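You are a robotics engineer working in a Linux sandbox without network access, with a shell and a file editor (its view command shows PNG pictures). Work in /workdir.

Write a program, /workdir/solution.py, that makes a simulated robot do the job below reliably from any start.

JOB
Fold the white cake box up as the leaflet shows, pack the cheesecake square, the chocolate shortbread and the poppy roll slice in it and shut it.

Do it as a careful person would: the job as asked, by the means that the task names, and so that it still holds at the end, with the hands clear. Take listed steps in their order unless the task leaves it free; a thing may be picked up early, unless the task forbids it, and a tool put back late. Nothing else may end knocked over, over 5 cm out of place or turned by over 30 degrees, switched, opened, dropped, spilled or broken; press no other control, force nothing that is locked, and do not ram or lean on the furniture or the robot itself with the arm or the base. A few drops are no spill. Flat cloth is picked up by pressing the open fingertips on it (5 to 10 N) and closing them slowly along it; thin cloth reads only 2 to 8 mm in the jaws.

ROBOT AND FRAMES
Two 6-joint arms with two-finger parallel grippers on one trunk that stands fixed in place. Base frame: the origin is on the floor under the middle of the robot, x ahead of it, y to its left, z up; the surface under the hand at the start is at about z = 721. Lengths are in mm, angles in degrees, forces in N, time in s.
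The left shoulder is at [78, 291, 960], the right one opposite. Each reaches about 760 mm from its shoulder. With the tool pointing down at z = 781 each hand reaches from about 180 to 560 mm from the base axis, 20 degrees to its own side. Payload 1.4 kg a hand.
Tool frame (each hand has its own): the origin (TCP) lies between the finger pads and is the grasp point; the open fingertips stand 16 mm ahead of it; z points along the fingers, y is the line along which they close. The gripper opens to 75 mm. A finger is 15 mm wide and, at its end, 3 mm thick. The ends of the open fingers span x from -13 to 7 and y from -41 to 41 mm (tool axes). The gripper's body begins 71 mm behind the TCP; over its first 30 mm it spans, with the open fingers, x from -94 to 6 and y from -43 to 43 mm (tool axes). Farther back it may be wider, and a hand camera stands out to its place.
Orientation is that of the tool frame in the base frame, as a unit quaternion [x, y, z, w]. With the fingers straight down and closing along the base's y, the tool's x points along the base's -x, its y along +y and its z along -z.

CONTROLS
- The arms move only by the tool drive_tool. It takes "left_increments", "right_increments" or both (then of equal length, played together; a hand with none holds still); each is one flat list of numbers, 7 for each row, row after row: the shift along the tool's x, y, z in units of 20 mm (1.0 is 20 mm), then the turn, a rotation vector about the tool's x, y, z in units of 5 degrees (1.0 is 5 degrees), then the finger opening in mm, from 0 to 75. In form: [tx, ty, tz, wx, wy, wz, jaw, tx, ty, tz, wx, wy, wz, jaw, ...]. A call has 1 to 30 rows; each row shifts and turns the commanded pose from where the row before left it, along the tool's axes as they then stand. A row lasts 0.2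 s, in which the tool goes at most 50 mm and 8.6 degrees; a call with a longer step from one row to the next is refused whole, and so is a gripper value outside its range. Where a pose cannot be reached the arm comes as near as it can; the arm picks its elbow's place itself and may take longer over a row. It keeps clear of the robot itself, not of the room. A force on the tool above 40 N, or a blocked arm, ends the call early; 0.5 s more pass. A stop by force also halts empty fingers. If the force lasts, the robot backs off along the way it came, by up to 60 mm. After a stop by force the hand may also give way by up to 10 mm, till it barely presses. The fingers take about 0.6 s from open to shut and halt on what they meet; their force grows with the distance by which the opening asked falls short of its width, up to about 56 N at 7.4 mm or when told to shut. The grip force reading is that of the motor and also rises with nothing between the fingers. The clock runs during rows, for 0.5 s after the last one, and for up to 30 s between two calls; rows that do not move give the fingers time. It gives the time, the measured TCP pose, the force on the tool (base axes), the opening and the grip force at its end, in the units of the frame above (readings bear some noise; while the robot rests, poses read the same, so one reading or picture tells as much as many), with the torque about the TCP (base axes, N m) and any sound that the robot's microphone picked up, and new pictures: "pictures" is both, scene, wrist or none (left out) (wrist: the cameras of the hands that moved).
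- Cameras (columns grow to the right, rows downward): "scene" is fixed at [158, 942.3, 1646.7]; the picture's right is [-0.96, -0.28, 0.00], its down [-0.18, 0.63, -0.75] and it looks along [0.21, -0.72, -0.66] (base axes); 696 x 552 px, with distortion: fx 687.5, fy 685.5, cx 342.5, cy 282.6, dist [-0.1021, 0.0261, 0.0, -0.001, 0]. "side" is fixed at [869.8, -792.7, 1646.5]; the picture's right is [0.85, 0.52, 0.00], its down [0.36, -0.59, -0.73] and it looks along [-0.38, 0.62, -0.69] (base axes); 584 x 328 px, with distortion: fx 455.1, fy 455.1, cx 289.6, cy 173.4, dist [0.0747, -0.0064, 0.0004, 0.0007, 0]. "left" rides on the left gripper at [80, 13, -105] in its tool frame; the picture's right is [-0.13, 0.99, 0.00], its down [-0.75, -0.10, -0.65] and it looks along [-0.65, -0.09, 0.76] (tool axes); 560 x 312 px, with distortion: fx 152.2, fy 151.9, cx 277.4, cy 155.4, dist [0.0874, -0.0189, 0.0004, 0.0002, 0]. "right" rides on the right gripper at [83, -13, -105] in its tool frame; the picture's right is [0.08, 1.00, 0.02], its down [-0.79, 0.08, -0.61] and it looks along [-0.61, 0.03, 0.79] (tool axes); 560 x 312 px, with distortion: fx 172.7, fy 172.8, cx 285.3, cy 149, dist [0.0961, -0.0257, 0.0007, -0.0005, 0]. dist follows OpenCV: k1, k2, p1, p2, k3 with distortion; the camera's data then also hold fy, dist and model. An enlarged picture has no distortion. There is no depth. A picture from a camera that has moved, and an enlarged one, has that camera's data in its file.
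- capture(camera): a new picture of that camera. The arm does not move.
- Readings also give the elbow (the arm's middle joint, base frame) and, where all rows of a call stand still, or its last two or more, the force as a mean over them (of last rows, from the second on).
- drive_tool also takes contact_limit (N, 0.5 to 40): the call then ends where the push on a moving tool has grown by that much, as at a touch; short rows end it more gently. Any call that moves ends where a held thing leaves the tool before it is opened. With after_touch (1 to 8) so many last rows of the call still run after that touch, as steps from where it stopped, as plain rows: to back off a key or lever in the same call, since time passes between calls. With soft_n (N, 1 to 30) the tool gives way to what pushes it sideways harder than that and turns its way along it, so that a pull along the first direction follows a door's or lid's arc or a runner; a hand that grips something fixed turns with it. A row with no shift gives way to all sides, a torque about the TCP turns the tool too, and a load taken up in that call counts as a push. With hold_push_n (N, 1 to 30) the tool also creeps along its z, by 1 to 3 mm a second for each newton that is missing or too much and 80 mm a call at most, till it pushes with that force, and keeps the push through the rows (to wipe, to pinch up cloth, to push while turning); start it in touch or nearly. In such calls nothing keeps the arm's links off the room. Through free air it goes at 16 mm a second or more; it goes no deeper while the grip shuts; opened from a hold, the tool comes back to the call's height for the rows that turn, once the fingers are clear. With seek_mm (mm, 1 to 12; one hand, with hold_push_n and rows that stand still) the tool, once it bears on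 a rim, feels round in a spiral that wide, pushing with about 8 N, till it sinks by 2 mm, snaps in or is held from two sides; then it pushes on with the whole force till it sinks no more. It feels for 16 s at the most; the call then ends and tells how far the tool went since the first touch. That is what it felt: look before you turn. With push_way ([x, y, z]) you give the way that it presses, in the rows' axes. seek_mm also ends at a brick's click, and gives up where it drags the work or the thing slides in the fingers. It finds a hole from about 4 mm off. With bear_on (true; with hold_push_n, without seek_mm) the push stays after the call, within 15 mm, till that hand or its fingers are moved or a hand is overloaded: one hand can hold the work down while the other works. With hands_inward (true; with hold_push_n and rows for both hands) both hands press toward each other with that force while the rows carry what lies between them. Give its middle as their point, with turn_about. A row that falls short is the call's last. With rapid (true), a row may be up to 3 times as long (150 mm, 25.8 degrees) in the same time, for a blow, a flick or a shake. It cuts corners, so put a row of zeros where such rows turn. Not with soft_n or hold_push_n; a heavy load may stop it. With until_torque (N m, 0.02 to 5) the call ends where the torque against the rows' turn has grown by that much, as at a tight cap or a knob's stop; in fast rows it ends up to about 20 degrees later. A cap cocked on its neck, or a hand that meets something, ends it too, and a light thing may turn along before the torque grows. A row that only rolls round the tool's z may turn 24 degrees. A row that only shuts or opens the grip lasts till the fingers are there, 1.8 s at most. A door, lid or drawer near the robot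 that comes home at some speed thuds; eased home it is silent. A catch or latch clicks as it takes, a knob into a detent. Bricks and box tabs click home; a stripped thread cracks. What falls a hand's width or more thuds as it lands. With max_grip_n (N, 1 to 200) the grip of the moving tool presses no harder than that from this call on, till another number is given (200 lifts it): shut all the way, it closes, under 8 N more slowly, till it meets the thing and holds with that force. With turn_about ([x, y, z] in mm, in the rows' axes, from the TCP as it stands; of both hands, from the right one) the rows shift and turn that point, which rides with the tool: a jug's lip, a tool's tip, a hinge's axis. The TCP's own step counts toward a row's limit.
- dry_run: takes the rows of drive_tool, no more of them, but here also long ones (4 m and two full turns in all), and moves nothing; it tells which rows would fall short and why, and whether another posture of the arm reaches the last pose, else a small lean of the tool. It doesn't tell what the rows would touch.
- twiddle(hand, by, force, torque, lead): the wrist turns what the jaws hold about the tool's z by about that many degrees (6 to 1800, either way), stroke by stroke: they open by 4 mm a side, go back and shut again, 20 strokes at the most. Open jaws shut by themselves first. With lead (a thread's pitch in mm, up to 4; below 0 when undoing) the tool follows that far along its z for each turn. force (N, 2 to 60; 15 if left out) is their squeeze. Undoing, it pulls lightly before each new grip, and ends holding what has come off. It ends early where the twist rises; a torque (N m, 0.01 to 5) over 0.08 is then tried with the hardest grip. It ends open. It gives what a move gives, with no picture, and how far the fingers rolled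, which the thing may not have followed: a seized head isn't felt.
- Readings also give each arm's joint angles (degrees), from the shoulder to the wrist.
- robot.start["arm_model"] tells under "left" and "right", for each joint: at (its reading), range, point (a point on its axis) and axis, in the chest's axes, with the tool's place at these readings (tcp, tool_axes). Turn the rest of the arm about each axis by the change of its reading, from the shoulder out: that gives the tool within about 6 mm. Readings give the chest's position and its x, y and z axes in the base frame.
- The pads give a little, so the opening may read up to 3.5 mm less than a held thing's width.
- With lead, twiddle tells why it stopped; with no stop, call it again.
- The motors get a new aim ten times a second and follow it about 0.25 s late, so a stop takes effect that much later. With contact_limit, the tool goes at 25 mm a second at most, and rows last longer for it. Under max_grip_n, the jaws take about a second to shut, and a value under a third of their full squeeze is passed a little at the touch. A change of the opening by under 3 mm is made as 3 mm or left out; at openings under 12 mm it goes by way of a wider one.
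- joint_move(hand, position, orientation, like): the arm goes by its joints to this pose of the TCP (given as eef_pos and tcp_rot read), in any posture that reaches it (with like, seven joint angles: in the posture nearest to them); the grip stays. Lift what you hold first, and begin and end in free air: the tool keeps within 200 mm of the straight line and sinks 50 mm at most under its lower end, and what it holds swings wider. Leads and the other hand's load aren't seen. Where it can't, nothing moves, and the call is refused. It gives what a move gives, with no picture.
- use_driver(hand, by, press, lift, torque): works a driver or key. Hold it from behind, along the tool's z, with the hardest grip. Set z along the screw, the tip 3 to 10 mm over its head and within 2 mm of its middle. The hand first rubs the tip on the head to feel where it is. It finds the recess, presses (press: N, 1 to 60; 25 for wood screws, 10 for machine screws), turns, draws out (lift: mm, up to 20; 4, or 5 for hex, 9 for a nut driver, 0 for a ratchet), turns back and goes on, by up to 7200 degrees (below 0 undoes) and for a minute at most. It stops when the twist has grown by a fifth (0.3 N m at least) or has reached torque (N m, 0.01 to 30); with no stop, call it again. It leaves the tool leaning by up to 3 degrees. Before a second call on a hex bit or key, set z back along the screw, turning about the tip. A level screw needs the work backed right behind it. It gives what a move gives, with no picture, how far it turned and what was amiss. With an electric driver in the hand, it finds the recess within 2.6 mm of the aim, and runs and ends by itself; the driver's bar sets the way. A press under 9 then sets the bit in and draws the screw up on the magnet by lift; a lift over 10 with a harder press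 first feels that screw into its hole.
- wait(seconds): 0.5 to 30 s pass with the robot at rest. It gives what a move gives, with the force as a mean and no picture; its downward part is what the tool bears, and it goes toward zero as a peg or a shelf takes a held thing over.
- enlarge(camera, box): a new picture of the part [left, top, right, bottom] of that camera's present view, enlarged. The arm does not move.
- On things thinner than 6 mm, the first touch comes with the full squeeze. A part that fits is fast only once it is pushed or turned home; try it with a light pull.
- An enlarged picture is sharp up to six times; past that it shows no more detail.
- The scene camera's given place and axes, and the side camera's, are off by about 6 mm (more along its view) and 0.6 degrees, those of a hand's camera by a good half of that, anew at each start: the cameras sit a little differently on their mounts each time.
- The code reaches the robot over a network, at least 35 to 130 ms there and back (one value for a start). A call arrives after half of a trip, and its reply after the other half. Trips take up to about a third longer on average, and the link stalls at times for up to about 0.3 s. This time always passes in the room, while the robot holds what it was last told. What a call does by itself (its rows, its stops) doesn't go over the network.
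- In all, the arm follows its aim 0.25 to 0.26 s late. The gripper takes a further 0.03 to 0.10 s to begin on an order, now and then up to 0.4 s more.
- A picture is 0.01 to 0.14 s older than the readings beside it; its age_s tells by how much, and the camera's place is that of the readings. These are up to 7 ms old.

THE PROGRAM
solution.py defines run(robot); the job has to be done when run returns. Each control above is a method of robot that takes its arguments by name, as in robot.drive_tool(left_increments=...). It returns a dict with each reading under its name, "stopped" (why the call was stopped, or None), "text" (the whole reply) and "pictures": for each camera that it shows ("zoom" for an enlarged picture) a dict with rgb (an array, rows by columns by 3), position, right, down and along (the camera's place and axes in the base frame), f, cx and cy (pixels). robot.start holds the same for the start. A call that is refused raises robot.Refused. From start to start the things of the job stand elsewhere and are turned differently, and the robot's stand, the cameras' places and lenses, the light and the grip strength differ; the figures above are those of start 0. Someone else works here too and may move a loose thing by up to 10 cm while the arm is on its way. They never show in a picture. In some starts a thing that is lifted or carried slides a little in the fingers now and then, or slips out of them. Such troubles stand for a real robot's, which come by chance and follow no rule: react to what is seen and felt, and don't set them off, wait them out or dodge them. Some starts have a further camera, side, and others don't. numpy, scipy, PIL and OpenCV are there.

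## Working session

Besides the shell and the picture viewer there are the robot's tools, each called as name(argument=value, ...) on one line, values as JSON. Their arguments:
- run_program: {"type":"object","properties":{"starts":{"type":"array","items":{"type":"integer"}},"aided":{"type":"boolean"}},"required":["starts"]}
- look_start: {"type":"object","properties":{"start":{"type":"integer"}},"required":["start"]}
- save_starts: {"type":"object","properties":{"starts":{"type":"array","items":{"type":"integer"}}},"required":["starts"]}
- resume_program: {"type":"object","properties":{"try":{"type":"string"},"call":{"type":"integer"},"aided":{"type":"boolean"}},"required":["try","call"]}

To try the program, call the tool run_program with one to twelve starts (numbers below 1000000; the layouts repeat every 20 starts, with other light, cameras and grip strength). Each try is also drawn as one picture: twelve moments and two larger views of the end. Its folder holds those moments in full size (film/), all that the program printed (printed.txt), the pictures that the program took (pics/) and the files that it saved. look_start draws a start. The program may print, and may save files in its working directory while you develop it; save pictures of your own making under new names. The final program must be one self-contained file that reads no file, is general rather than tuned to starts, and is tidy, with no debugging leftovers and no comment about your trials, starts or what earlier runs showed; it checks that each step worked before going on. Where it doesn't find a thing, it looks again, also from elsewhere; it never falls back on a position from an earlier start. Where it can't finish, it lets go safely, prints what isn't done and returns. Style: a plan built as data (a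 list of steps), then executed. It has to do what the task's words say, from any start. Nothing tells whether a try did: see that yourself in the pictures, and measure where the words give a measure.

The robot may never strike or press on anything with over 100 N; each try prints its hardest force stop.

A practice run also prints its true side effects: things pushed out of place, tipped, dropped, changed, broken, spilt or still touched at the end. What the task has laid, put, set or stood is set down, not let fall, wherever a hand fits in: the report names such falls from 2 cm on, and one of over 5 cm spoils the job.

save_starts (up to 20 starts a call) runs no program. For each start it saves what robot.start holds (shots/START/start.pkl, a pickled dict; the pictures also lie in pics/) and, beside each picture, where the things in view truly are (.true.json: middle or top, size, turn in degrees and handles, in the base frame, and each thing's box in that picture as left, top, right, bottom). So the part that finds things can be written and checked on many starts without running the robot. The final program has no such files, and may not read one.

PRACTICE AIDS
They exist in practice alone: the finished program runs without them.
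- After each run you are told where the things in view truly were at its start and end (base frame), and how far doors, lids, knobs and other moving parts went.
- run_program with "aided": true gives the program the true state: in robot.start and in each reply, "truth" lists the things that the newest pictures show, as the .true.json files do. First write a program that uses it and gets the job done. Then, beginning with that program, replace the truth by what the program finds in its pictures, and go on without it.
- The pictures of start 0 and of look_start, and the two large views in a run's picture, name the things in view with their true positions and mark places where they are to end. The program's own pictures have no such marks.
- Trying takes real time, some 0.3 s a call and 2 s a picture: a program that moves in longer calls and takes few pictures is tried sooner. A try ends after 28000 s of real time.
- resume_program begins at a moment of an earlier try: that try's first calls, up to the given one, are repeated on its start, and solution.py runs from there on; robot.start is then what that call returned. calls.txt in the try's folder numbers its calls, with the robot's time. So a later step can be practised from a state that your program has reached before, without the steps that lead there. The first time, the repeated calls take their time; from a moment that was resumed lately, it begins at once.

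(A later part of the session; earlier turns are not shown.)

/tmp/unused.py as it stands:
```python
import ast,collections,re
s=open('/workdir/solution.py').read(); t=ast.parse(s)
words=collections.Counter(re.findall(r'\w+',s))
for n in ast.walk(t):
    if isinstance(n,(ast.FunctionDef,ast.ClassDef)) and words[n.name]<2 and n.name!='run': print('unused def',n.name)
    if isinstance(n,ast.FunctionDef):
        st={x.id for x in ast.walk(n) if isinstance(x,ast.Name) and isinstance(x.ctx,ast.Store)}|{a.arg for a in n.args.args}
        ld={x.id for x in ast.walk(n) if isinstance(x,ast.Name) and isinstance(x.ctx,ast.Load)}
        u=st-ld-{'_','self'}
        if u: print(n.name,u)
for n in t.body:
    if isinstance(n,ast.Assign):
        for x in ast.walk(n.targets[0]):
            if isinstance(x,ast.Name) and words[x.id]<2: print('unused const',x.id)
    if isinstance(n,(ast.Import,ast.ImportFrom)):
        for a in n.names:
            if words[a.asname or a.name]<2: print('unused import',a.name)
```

```bash
cd /workdir && cat src/65_pack* && cat mk mkfinal && ls /tmp/unused.py
```

```text
# ---------------------------------------------------------------- packing

SOFT_GRIP = 3.                                      # newtons that leave no dent
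BITE = vec(-2, 0, 8)                                # the tool's point in the middle of a pastry
LENS = vec(82, 0, -105)                             # about where a hand's camera sits
CARRY = 88.                                         # the lift that clears the walls
BENCH = vec(330, -130, 0), vec(330, 260, 2000)      # the line along which the box is worked on
ASIDE = 200.                                        # how far from it a pastry is out of the way
SPOTS = (35, -35), (-35, -35), (0, 31), (35, 33), (-35, 33), (0, -35), (35, 0), (-35, 0)


def spacing(spots, taken):
    """How far some spots of the base lie from each other and from those that are taken, up to enough."""
    return min([58, *(np.abs(np.subtract(a, b)).max() for i, a in enumerate(spots) for b in (*spots[:i], *taken))])


def off_bench(points):
    return np.linalg.norm(points - np.clip(points, *BENCH), axis=-1)


def astride_pastry(foot, azimuth, pitch):
    """The tool round a pastry, with the fingertips just clear of what it lies on."""
    T = placed(foot, downward(azimuth, -pitch), BITE)
    return raised(T, foot[2] + 3 - apply(T, [[6, 0, 16], [-6, 0, 16]])[:, 2].min())


class Packer(Handler):
    """Sets the pastries into the box."""

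    def __init__(self, rig, eyes):
        super().__init__(rig, eyes)
        self.fallen = set()                         # pastries that were picked up and not set down

    def spot_of(self, name):
        return apply(inv(self.box.T), self.eyes.pastries[name].foot)[:2]

    def vacancies(self, inside):
        """The best spots for the other pastries while some lie in the box, and their spacing."""
        taken = [self.spot_of(name) for name in inside]
        return max(((spacing(spots, taken), spots) for spots in combinations(SPOTS, len(PASTRIES) - len(inside))), key=by_merit)

    def inside(self):
        return [name for name in self.eyes.pastries if np.abs(self.spot_of(name)).max() < 60]

    def packed(self, name):
        """Whether a pastry was set in the box and, with those that go in before it, leaves room for the rest."""
        earlier = list(PASTRIES)[:list(PASTRIES).index(name) + 1]
        return (name in set(self.inside()) - self.fallen and not upended(self.eyes.pastries[name])
                and self.vacancies(set(earlier) & set(self.inside()))[0] > 52)

    def picks(self, name):
        """The ways to pick a pastry up, ranked."""
        eyes, pastry = self.eyes, self.eyes.pastries[name]
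        lift, jaw = (CARRY, min(75, pastry.width + 15)) if eyes.aboard(name) else (45, 75)
        foot, pitches, step = pastry.foot, (*range(0, 40, 4), *range(40, 56, 2)), 360 // pastry.corners
        if upended(pastry):
            foot, pitches, step = prism(pastry).mean(0) - 9 * Z, (*range(-40, 0, 4), *pitches), 180
        eyes.furnish(but=name)
        picks = self.ranked([Option(hand, [raised(T, lift), T], jaw, (pitch, azimuth))
                             for pitch in pitches for azimuth in range(90, 450, step)
                             for T in [astride_pastry(foot, pastry.yaw + azimuth, pitch)] for hand in HANDS], np.eye(4), 0)
        eyes.furnish()
        return [(min(merit, self.elbow_room(apply(pick.poses[1], [[0, -jaw / 2, 8], [0, jaw / 2, 8]]), name) - 8), pick, balls)
                for merit, pick, balls in picks]

    def elbow_room(self, fingers, name):
        """How far the fingers that take a pastry stay from the others in the box."""
        others = [self.eyes.pastries[other] for other in self.inside() if other != name]
        return min((np.abs((fingers - other.foot) @ rot(Z, other.yaw)).max(1).min() - other.width / 2 for other in others),
                   default=np.inf)

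    def beside(self, picks, T):
        """Merit and option of each pick while the box stands at T, where it may be in the way or block the view."""
        box = self.box.moved(T)
        walls = cKDTree(self.standing(box))
        for merit, pick, (p, r) in picks:
            hidden, = box.hides(apply(pick.poses[0], LENS), apply(pick.poses[1], [BITE]) - 8 * Z)
            room = (walls.query(p, distance_upper_bound=80)[0] - r).min()
            yield min(merit + 8, room + 3, 5 if hidden else 15) - pick.detail[0] / 50, pick

    def top_side(self, pastry):
        """The way that a pastry's top faces; one that has tipped off a rim has its underside toward it."""
        axis, card = attitude(pastry)[:, 2], self.standing(self.box)
        away = pastry.foot - card[cKDTree(card).query(pastry.foot)[1]]
        return -axis if upended(pastry) and axis[:2] @ away[:2] < 0 else axis

    def pair(self, top, picks, puts, origin, T, least):
        """The best merit with the box at T, and a way to pick up and one to put down that leave a pastry's top up."""
        def rated(merit, A, B):
            upright = top @ A[:3, :3] @ B[2, :3]
            slant = np.degrees(np.arccos(min(1, abs(upright))))
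            merit -= max(slant / 12, slant / 2 - 18) + max(0, -3 * A[:3, 1] @ B[:3, 1])
            return merit if upright > 0 else min(merit, SCANT + merit / 20)

        puts = self.ranked(puts, T @ inv(origin), SCANT)
        return max([(least, None)] + [
            (rated(min(merit, worth + 8), pick.poses[0], put.poses[0]), [pick, put])
            for merit, pick in self.beside(picks, T) if merit > least
            for worth, put, _ in puts if put.hand == pick.hand], key=by_merit)

    def pack(self, name):
        """Set a pastry down on a free spot of the base, with the box moved to suit."""
        eyes, pastry = self.eyes, self.eyes.locate(name)
        if self.packed(name):
            return
        origin, others = self.box.T, set(self.inside()) - {name}
        spot = self.vacancies(others)[1][0]
        closing = max((90, 0), key=lambda angle: min(
            min(110 - np.abs(finger).max(), spacing([finger], [self.spot_of(other) for other in others]))
            for finger in spot + 36 * np.outer((1, -1), (cosd(angle), sind(angle)))))
        puts = self.clear((Option(hand, [raised(T, CARRY), raised(T, 25), T], pastry.width + 11, (pitch, azimuth))
                           for pitch in range(-32 * upended(pastry), 41, 4)
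                           for azimuth in heading(origin[:3, 0]) + closing + vec(90, -90)
                           for T in [astride_pastry(self.box.at("base", *spot, CARD / 2), azimuth, pitch)]
                           for hand in HANDS), 2)
        try:
            pick, put = self.arrange(partial(self.pair, self.top_side(pastry), self.picks(name), list(puts), origin),
                                     0 if eyes.aboard(name) else 3)
        except Crowded:
            self.fallen.discard(name)
            if eyes.aboard(name) and not self.packed(name):
                eyes.seek(list(eyes.over_box()), [name])
            raise
        note("pack", pick.hand, pick.detail, put.detail[0], spot, closing)
        self.approach([pick], self.box.T)
        self.transfer(name, pick, self.box.T @ inv(origin) @ put.poses[-1], self.box.at("base", *spot, CARD / 2),
                      lambda: self.box.T)

    def on_card(self):
        """The pastries that lie on a panel other than the base, if only in part."""
        return [name for name, pastry in self.eyes.pastries.items()
                if self.rig.clutter.query(pastry.foot)[0] < pastry.width / 2 - 4 and name not in self.inside()]

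    def put_aside(self):
        """Take the pastry that is most in the way of the folding to a free spot farther off."""
        eyes, room = self.eyes, self.rig.room
        loose = self.on_card() or [name for name, pastry in eyes.pastries.items()
                                   if not eyes.aboard(name) and off_bench(pastry.foot) < ASIDE]
        if not loose:
            return
        name = min(loose, key=lambda name: off_bench(eyes.pastries[name].foot))
        foot, spots = eyes.locate(name).foot, GROUND[::5, ::5].reshape(-1, 3) + (room.table + 1) * Z
        spots = spots[(off_bench(spots) > ASIDE + 15) & (room.depth[cells(spots)] > 60) & (spots[:, 0] > 240)
                      & (room.from_things(spots) > 55) & (self.rig.clutter.query(spots)[0] > 60)]
        options = []
        for spot, (merit, pick) in product(sorted(spots, key=lambda spot: np.linalg.norm(spot - foot))[:80],
                                           sorted(self.beside(self.picks(name), self.box.T), key=by_merit)[:-13:-1]):
            shoulder = self.rig.arms[pick.hand].foot
            down = pose(spot, rot(Z, heading(spot - shoulder) - heading(foot - shoulder))) @ pose(-foot) @ pick.poses[1]
            way = [raised(blend(pick.poses[1], down, s), CARRY) for s in np.linspace(0, 1, 5)]
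            options += [pick._replace(poses=[*pick.poses, *way, down], detail=tuple(spot))] * int(merit > SCANT)
        for _, option, _ in self.ranked(options, np.eye(4), 0)[:1]:
            note("aside", name, option.hand, np.array(option.detail))
            self.approach([option], self.box.T)
            self.transfer(name, option, option.poses[-1], vec(*option.detail), lambda: np.eye(4))

    def transfer(self, name, pick, down, foot, place):
        """Take a pastry gently from where the hand now sees it, and let go of it at a pose.

        That pose moves with what the pastry is set on, whose own pose place() gives."""
        rig, eyes, hand, arm = self.rig, self.eyes, pick.hand, self.rig.arms[pick.hand]
        planned, seen = pick.poses[1], eyes.inspect(hand, name)
        centre = apply(planned, BITE)
        askew = wrap(seen.yaw - heading(planned[:3, 1]), 90) if sided(seen) else 0
        if np.linalg.norm((seen.foot - centre)[:2]) > 14 or abs(askew) > 14:
            raise Failure(f"the {name} has moved")
        T = pose((seen.foot - centre) * [1, 1, 0]) @ about(centre, rot(Z, askew)) @ planned
        lifted = max((raised(blend(T, down, s), CARRY) for s in np.arange(0, .4, .06)), key=lambda U: min(arm.spare([U]), 5))
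        way_up, before = [raised(T, 15), raised(T, 42), lifted], place()

        def holding():
            return abs(arm.width - seen.width) < 15

        def bring(*poses, **pace):
            if not holding():
                raise Failure(f"the {name} is not in the fingers")
            rig.play({hand: rig.line(hand, *poses, **pace)}, slips=0)

        for goal in (raised(T, 28), T):
            rig.move(hand, goal, step=10)
            rig.settle(hand)
        rig.play({hand: [Way(T, 0)] * 8}, max_grip_n=SOFT_GRIP)
        self.fallen.add(name)
        try:
            bring(*way_up, raised(down, CARRY), step=18, swing=4)
            eyes.watch_box()
            if (apart(before, place()) > vec(20, 6)).any():
                raise Failure("the box has moved")
            down, foot = place() @ inv(before) @ down, apply(place() @ inv(before), foot)
            bring(raised(down, CARRY), step=8)
            rig.settle(hand, 2.5)
            bring(raised(down, 30), step=8)
            bring(down, step=8)
        except Failure:
            if holding():
                bring(raised(arm.goal, lifted[2, 3] - arm.goal[2, 3]), *way_up[::-1], T, step=14, swing=4)
            raise
        self.fallen.discard(name)
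        eyes.pastries[name] = seen._replace(foot=foot, yaw=heading(down[:3, 1]), tilt=0.)
        eyes.furnish()
        rig.jaws(hand, seen.width + 11)
        rig.move(hand, raised(down, 25), raised(down, CARRY))
        if not eyes.sees(name):
            del eyes.pastries[name]
            raise Failure(f"the {name} is not where it was set down")
#!/usr/bin/env python3
"""mk 'CFG dict' [run call]"""
import sys,glob,pickle,base64
s=''.join(open(f).read() for f in sorted(glob.glob('/workdir/src/*.py'))+['/workdir/exp/dbg.py','/workdir/exp/h1.py'])
ck=None
if len(sys.argv)>2: ck=base64.b64encode(pickle.load(open(glob.glob(f'/workdir/runs/{sys.argv[2]}*/d.pkl')[0],'rb'))['cks'][int(sys.argv[3])]).decode()
import os
if os.environ.get("X"): s+=open(f"/workdir/exp/{os.environ[chr(88)]}.py").read()
s+=f"CFG=dict({sys.argv[1] if len(sys.argv)>1 else ''})\nCK={ck!r}\n"; compile(s,'solution.py','exec'); open('/workdir/solution.py','w').write(s)
#!/usr/bin/env python3
"""Builds the final solution.py: src without the note()/trace() lines."""
import glob,re
s=''.join(open(f).read() for f in sorted(glob.glob('/workdir/src/*.py')))
s=re.sub(r'(?m)^ +(note|trace)\(.*\)\n','',s)
s=re.sub(r'\n{4,}','\n\n\n',s)
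assert not re.search(r'(?<![.\w])(note|trace|xyw)\(',s)
compile(s,'solution.py','exec'); open('/workdir/solution.py','w').write(s); print(len(s.splitlines()),'lines')
/tmp/unused.py
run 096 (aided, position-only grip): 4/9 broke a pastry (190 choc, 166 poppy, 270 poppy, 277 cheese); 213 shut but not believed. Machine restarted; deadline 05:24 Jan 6
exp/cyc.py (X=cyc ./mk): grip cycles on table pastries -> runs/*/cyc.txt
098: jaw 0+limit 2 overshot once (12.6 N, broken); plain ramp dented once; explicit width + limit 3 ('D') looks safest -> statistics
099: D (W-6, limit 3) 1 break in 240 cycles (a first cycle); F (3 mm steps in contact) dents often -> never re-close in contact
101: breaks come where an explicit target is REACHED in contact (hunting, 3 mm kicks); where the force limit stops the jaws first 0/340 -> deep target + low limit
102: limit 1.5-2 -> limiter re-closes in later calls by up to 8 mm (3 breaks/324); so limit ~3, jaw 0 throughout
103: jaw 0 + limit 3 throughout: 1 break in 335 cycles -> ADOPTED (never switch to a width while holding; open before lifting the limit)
```

```bash
cd /workdir && cat src/40_rig* && cat src/70_plan*
```

```text
# ---------------------------------------------------------------- moving

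ARM_GAP = 18.                                       # least room between the two arms


def gap(a, b):
    """Least distance between two sets of balls."""
    (p, r), (q, s) = a, b
    p, q = p.reshape(-1, 3), q.reshape(-1, 3)
    return (cdist(p, q) - np.resize(r, len(p))[:, None] - np.resize(s, len(q))).min()


def raised(T, height):
    return pose(height * Z) @ T


def backed(T, distance):
    return T @ pose(-distance * Z)


class Rig:
    """Moves the two arms by true poses."""

    def __init__(self, robot):
        self.robot = robot
        self.reply = robot.start
        self.arms = {h: Arm(robot.start, h) for h in HANDS}
        self.heard = ""
        self.room = Room(721.)
        self.clutter = cKDTree(np.zeros((1, 3)))
        self.random = np.random.default_rng(0)
        self.chosen, self.shunned = [], []          # postures in use, and those that have led to a mishap

    def other(self, hand):
        return HANDS[hand == "left"]

    def take(self, reply):
        self.reply = reply
        self.heard += reply.get("heard") or ""
        for arm in self.arms.values():
            arm.read(reply)

    def wait(self, seconds):
        self.take(self.robot.wait(seconds=seconds))

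    def rows(self, paths):
        """The drive rows of {hand: [Way, ...]}, and the entry that each row belongs to."""
        rows, entries = {h: [] for h in paths}, []
        for i in range(max(map(len, paths.values()), default=0)):
            aims = {h: self.arms[h].aim(p[min(i, len(p) - 1)]) for h, p in paths.items()}
            n = 1 + int(max(max(apart(self.arms[h].command, T) / vec(45, 8)) for h, T in aims.items()))
            entries += [i] * n
            for h, T in aims.items():
                arm = self.arms[h]
                stops = [blend(arm.command, T, k / n) for k in range(n + 1)]
                for A, B in zip(stops, stops[1:]):
                    step = inv(A) @ B
                    rows[h].append([*step[:3, 3] / 20, *np.degrees(rotvec(step[:3, :3])) / 5, arm.jaw])
                arm.command = T
        return rows, entries

    def play(self, paths, slips=3, **options):
        """Drive the hands along their ways; the card may slip in the fingers so many times.

        A pose that an arm can all but reach counts as reached."""
        resting = {h: [Way(arm.goal, arm.jaw, arm.push)] for h, arm in self.arms.items()}
        rows, entries = self.rows(paths)
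        for i in range(0, len(entries), 30):
            try:
                self.take(self.robot.drive_tool(**options, **{
                    h + "_increments": [float(x) for r in rows[h][i:i + 30] for x in r] for h in rows}))
            except self.robot.Refused as refusal:
                self.anchor()
                raise Failure(refusal) from None
            trace(self, paths)
            why = self.reply["stopped"] or " ".join(f"{k}: {v}" for k, v in self.reply.items() if "out of reach" in k)
            if why:
                self.anchor()
                row, lack = re.search(r"row (\d+)", why), re.search(r"short by (\S+) mm and (\S+) deg", why)
                near = bool(lack) and max(map(float, lack.groups())) < 9
                if not (near or slips and "held thing" in why):
                    raise Failure(why)
                k = entries[min(i + (int(row[1]) if row else 30), len(entries)) - 1]
                rest = {**resting, **{h: p[min(k, len(p) - 1) + (near and h in why):] for h, p in paths.items()}}
                return self.play({h: p for h, p in rest.items() if p}, slips - (not near))

    def anchor(self):
        """Make sure of the poses that the motors aim at, since rows only add to them."""
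        for hand, arm in self.arms.items():
            for shift in ([0, 0, 0], [10, 0, 10], [25, 15 * arm.side, 25]):
                T = pose(shift) @ arm.reading
                try:
                    self.take(self.robot.joint_move(hand=hand, position=T[:3, 3].tolist(),
                                                    orientation=Rotation.from_matrix(T[:3, :3]).as_quat().tolist()))
                    break
                except self.robot.Refused:
                    T = arm.reading
            arm.restart(T)

    def line(self, hand, *goals, jaw=None, push=FREE, step=20., swing=5., after=None):
        """Rows along straight lines through the goals; the push changes gradually."""
        arm = self.arms[hand]
        at, opening, now = after or Way(arm.goal, arm.jaw, arm.push)
        poses, rows = [], []
        for goal in goals:
            n = 1 + int(max(apart(at, goal) / vec(step, swing)))
            poses += [blend(at, goal, (k + 1) / n) for k in range(n)]
            at = goal
        while poses or np.linalg.norm(push - now) > 1e-6:
            now = push + (now - push) * max(0, 1 - 3 / (np.linalg.norm((push - now)[:3]) + 1e-9))
            rows.append(Way(poses.pop(0) if poses else at, opening if jaw is None else jaw, now))
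        return rows

    def move(self, hand, *goals, **how):
        return self.play({hand: self.line(hand, *goals, **how)})

    def follow(self, hand, *knots, step=8., swing=4.):
        """Go through some ways, with pose and opening changing together."""
        arm = self.arms[hand]
        rows = []
        for a, b in zip((Way(arm.goal, arm.jaw, arm.push), *knots), knots):
            n = 1 + int(max(*apart(a.pose, b.pose) / vec(step, swing), abs(b.jaw - a.jaw) / 14))
            rows += [Way(blend(a.pose, b.pose, s), a.jaw + s * (b.jaw - a.jaw), a.push + s * (b.push - a.push))
                     for s in np.arange(1, n + 1) / n]
        self.play({hand: rows})

    def jaws(self, hand, opening, **options):
        arm = self.arms[hand]
        rows = 2 + int(abs(opening - arm.width) / 25)
        return self.play({hand: [Way(arm.goal, opening, arm.push)] * rows}, **options)

    def settle(self, hand, tolerance=1.5, tries=2):
        """Take out what friction has left of the way to the goal."""
        arm = self.arms[hand]
        for _ in range(tries):
            if np.linalg.norm(apply(arm.pose, TIP) - apply(arm.goal, TIP)) < tolerance:
                break
            e = arm.q_goal + arm.bend(arm.q_goal) - arm.q - arm.bend(arm.q, arm.way)
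            matters = np.abs(e) * np.linalg.norm(arm.jacobian(arm.q, TIP)[1][:3], axis=0) > .6
            arm.trim = arm.trim + np.where(matters, e, 0)
            arm.lead = np.where(matters & (e * arm.lead < 0), .6 * np.sign(e), arm.lead)
            self.play({hand: [Way(arm.goal, arm.jaw, arm.push)]})
        arm.trim = np.zeros(6)

    def sweep(self, hand, poses, jaw):
        """The balls of an arm at each of some poses."""
        arm = self.arms[hand]
        return arm.balls(arm.ik(poses)[0], jaw)

    def body(self, hand):
        arm = self.arms[hand]
        return arm.balls(np.array([arm.q, arm.ik(arm.command)[0]]), arm.width)

    def gaps(self, hand, q, jaw):
        """An arm's distance from the other arm, from the robot's body and from all else."""
        p, r = self.arms[hand].balls(q, jaw)
        free = np.min([p[..., 2] - self.room.table, self.room.from_things(p),
                       self.clutter.query(p, distance_upper_bound=100)[0]], 0)
        return vec(gap((p, r), self.body(self.other(hand))), from_body(self.arms[hand], q, jaw).min(), (free - r).min())

    def route(self, hand, goal):
        """Joint angles along a free way to a pose, or None."""
        arm, here, random = self.arms[hand], self.arms[hand].goal, self.random
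        gaps = partial(self.gaps, hand, jaw=max(arm.width, arm.jaw))
        wanted = np.minimum(gaps(arm.ik([here, goal])[0]) - 2, vec(ARM_GAP + 15, 15, 22))
        tries = [[]] + [[raised(T, max(0, top - T[2, 3])) for T in (here, goal)]
                        for top in max(here[2, 3], goal[2, 3]) + vec(0, 30, 60, 100, 150)]
        for k in range(240):
            shift = random.normal(size=3) * (20 + k / 3) + vec(0, arm.side * k / 3, 40)
            via = pose(shift) @ blend(here, goal, random.uniform())
            tries.append([[via], [raised(here, 50), via, raised(goal, 50)],
                          [pose(shift) @ here, pose(shift) @ goal]][k % 3])
        best, shortfall = None, 8
        for poses in tries:
            knots, spare = arm.ik([here, *poses, goal])
            if shortfall > 0 and (spare[1:-1] > 4).all():
                q = np.vstack([np.linspace(a, b, 2 + int(np.abs((b - a) / np.radians([2, 2, 2, 3, 3, 4])).max()))[1:]
                               for a, b in zip(knots, knots[1:])])
                if (lack := (wanted - gaps(q)).max()) < shortfall:
                    best, shortfall = q, lack
        return best

    def travel(self, hand, goal, jaw=None):
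        """Go through free air; the other arm makes room where it has to."""
        arm = self.arms[hand]
        if gap(self.sweep(hand, [goal], 75), self.body(self.other(hand))) < ARM_GAP - 5:
            self.park(self.other(hand))
        q = self.route(hand, goal)
        if q is None and not self.arms[self.other(hand)].push.any():
            self.park(self.other(hand))
            q = self.route(hand, goal)
        if q is None:
            raise Failure(f"the {hand} hand has no free way")
        ways = [Way(T, arm.jaw, FREE) for T in arm.fk(q[1::2])]
        return self.play({hand: ways + [Way(goal, arm.jaw if jaw is None else jaw, FREE)] * 2})

    def park(self, hand):
        arm = self.arms[hand]
        for x, y, z in ((200, 40, 190), (180, 0, 230), (160, 90, 200)):
            goal = placed(vec(*arm.foot[:2], self.room.table) + [x, arm.side * y, z], downward(180 - 25 * arm.side, -10))
            if max(apart(arm.goal, goal)) < 3:
                return
            q = self.route(hand, goal)
            if q is not None:
                return self.play({hand: [Way(T, arm.jaw, FREE) for T in (*arm.fk(q[1::2]), goal)]})
        raise Failure(f"the {hand} hand cannot get out of the way")

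    def retreat(self):
        """Let go of everything and draw the hands back."""
        for hand, arm in self.arms.items():
            T, holding = arm.goal, arm.width > max(.6, 0 if arm.grip > 2 else arm.jaw + 15)
            with suppress(Failure):
                self.play({hand: [Way(T, arm.width + 18 * holding)] * 3})
                self.jaws(hand, arm.jaw, max_grip_n=200)
            with suppress(Failure):
                if T[2, 3] < self.room.table + 85:
                    self.move(hand, raised(backed(T, 12), 12), raised(backed(T, 20), 60), step=12)


# ---------------------------------------------------------------- the plan

MISHAPS = Failure, ValueError, LookupError          # the latter two: pictures in which nothing can be fitted

# A step acts till it is done; where there is no test, the act checks itself. It may make some folds.
Step = namedtuple("Step", "title act done folds tries", defaults=[None, None, 4])


def make_plan(rig, eyes):
    """The job as a list of stages, each a list of steps that build on each other."""
    folder, packer = Folder(rig, eyes), Packer(rig, eyes)

    def bent(name, least):
        return lambda: eyes.box.folds[name] >= least

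    def stood(name, angle):
        return [Step(f"prise the {name} off the table", partial(folder.prise, name), bent(name, 24), {name: 30}, 15),
                Step(f"stand the {name} up", partial(folder.stand, name, angle), bent(name, 56), {name: 65}, 6)]

    def squared(name, force, angle):
        def done():
            return name in folder.creased and eyes.box.folds[name] >= rest_after(angle) - 5

        return [*stood(name, 127),
                Step(f"crease the {name} square", partial(folder.overfold, name, force, angle), done, {name: 85}, 6)]

    def ears(end):
        return [Step(f"turn the {name} in", partial(folder.ear, name), bent(name, 83), {name: 80})
                for name in (f"far {end} ear", f"near {end} ear")]

    cleared = Step("take the pastries off the card", packer.put_aside, lambda: not packer.on_card(), None, 6)
    return [[Step("find the blank", eyes.survey)],
            [cleared, *squared("far side", 14, 150)],
            squared("near side", 14, 150),
            [*ears("front"), Step("roll the front wall over the ears", folder.front, bent("inner wall", 80), CURLED)],
            ears("back"),
            [cleared, Step("raise the back wall and the lid", folder.raise_back, None, {"back wall": 40, "lid": 10}, 5)],
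            [*squared("far wing", 22, 160), *squared("near wing", 22, 160), *stood("flap", 122),
             *(Step(f"pack the {name}", partial(packer.pack, name), partial(packer.packed, name), None, 10) for name in PASTRIES)],
            [Step("shut the lid", folder.shut, folder.is_shut, {"back wall": 25, "lid": 25, "flap": 70}, 6)]]


def recover(step, failure, rig, eyes):
    """After a mishap: make room if it was lacking, let go, and take stock, from elsewhere if need be."""
    if isinstance(failure, Crowded):
        with suppress(Failure):
            Packer(rig, eyes).put_aside()
    else:
        rig.shunned += rig.chosen
    rig.retreat()
    if eyes.palettes:
        try:
            eyes.look(step.folds)
        except MISHAPS:
            eyes.look(step.folds, elsewhere=True)


def carry_out(stage, rig, eyes):
    """Work at the first step that is not done till all are; one that takes long is tried in other postures."""
    tried, passed, rig.shunned = [], [], []
    while step := next((s for s in stage if not (s.done() if s.done else s in passed)), None):
        if tried.count(step) == step.tries:
            raise Failure(f"{step.tries} tries to {step.title} have failed")
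        tried.append(step)
        if tried.count(step) > step.tries / 4:
            rig.shunned += rig.chosen
        note("STEP", step.title)
        try:
            eyes.look(step.act())
            passed.append(step)
        except MISHAPS as failure:
            print(f"Trouble on trying to {step.title}: {failure}")
            recover(step, failure, rig, eyes)


def run(robot):
    rig = Rig(robot)
    eyes = Eyes(rig)
    plan = make_plan(rig, eyes)
    try:
        while plan:
            carry_out(plan[0], rig, eyes)
            plan.pop(0)
        print("The box is folded, packed and shut.")
    except MISHAPS as failure:
        left = [step.title for stage in plan for step in stage if not (eyes.box and step.done and step.done())]
        print(f"Stopped, since {failure}. Not done: " + "; ".join(dict.fromkeys(left)))
    for hand in HANDS:
        with suppress(Failure):
            rig.park(hand)
```

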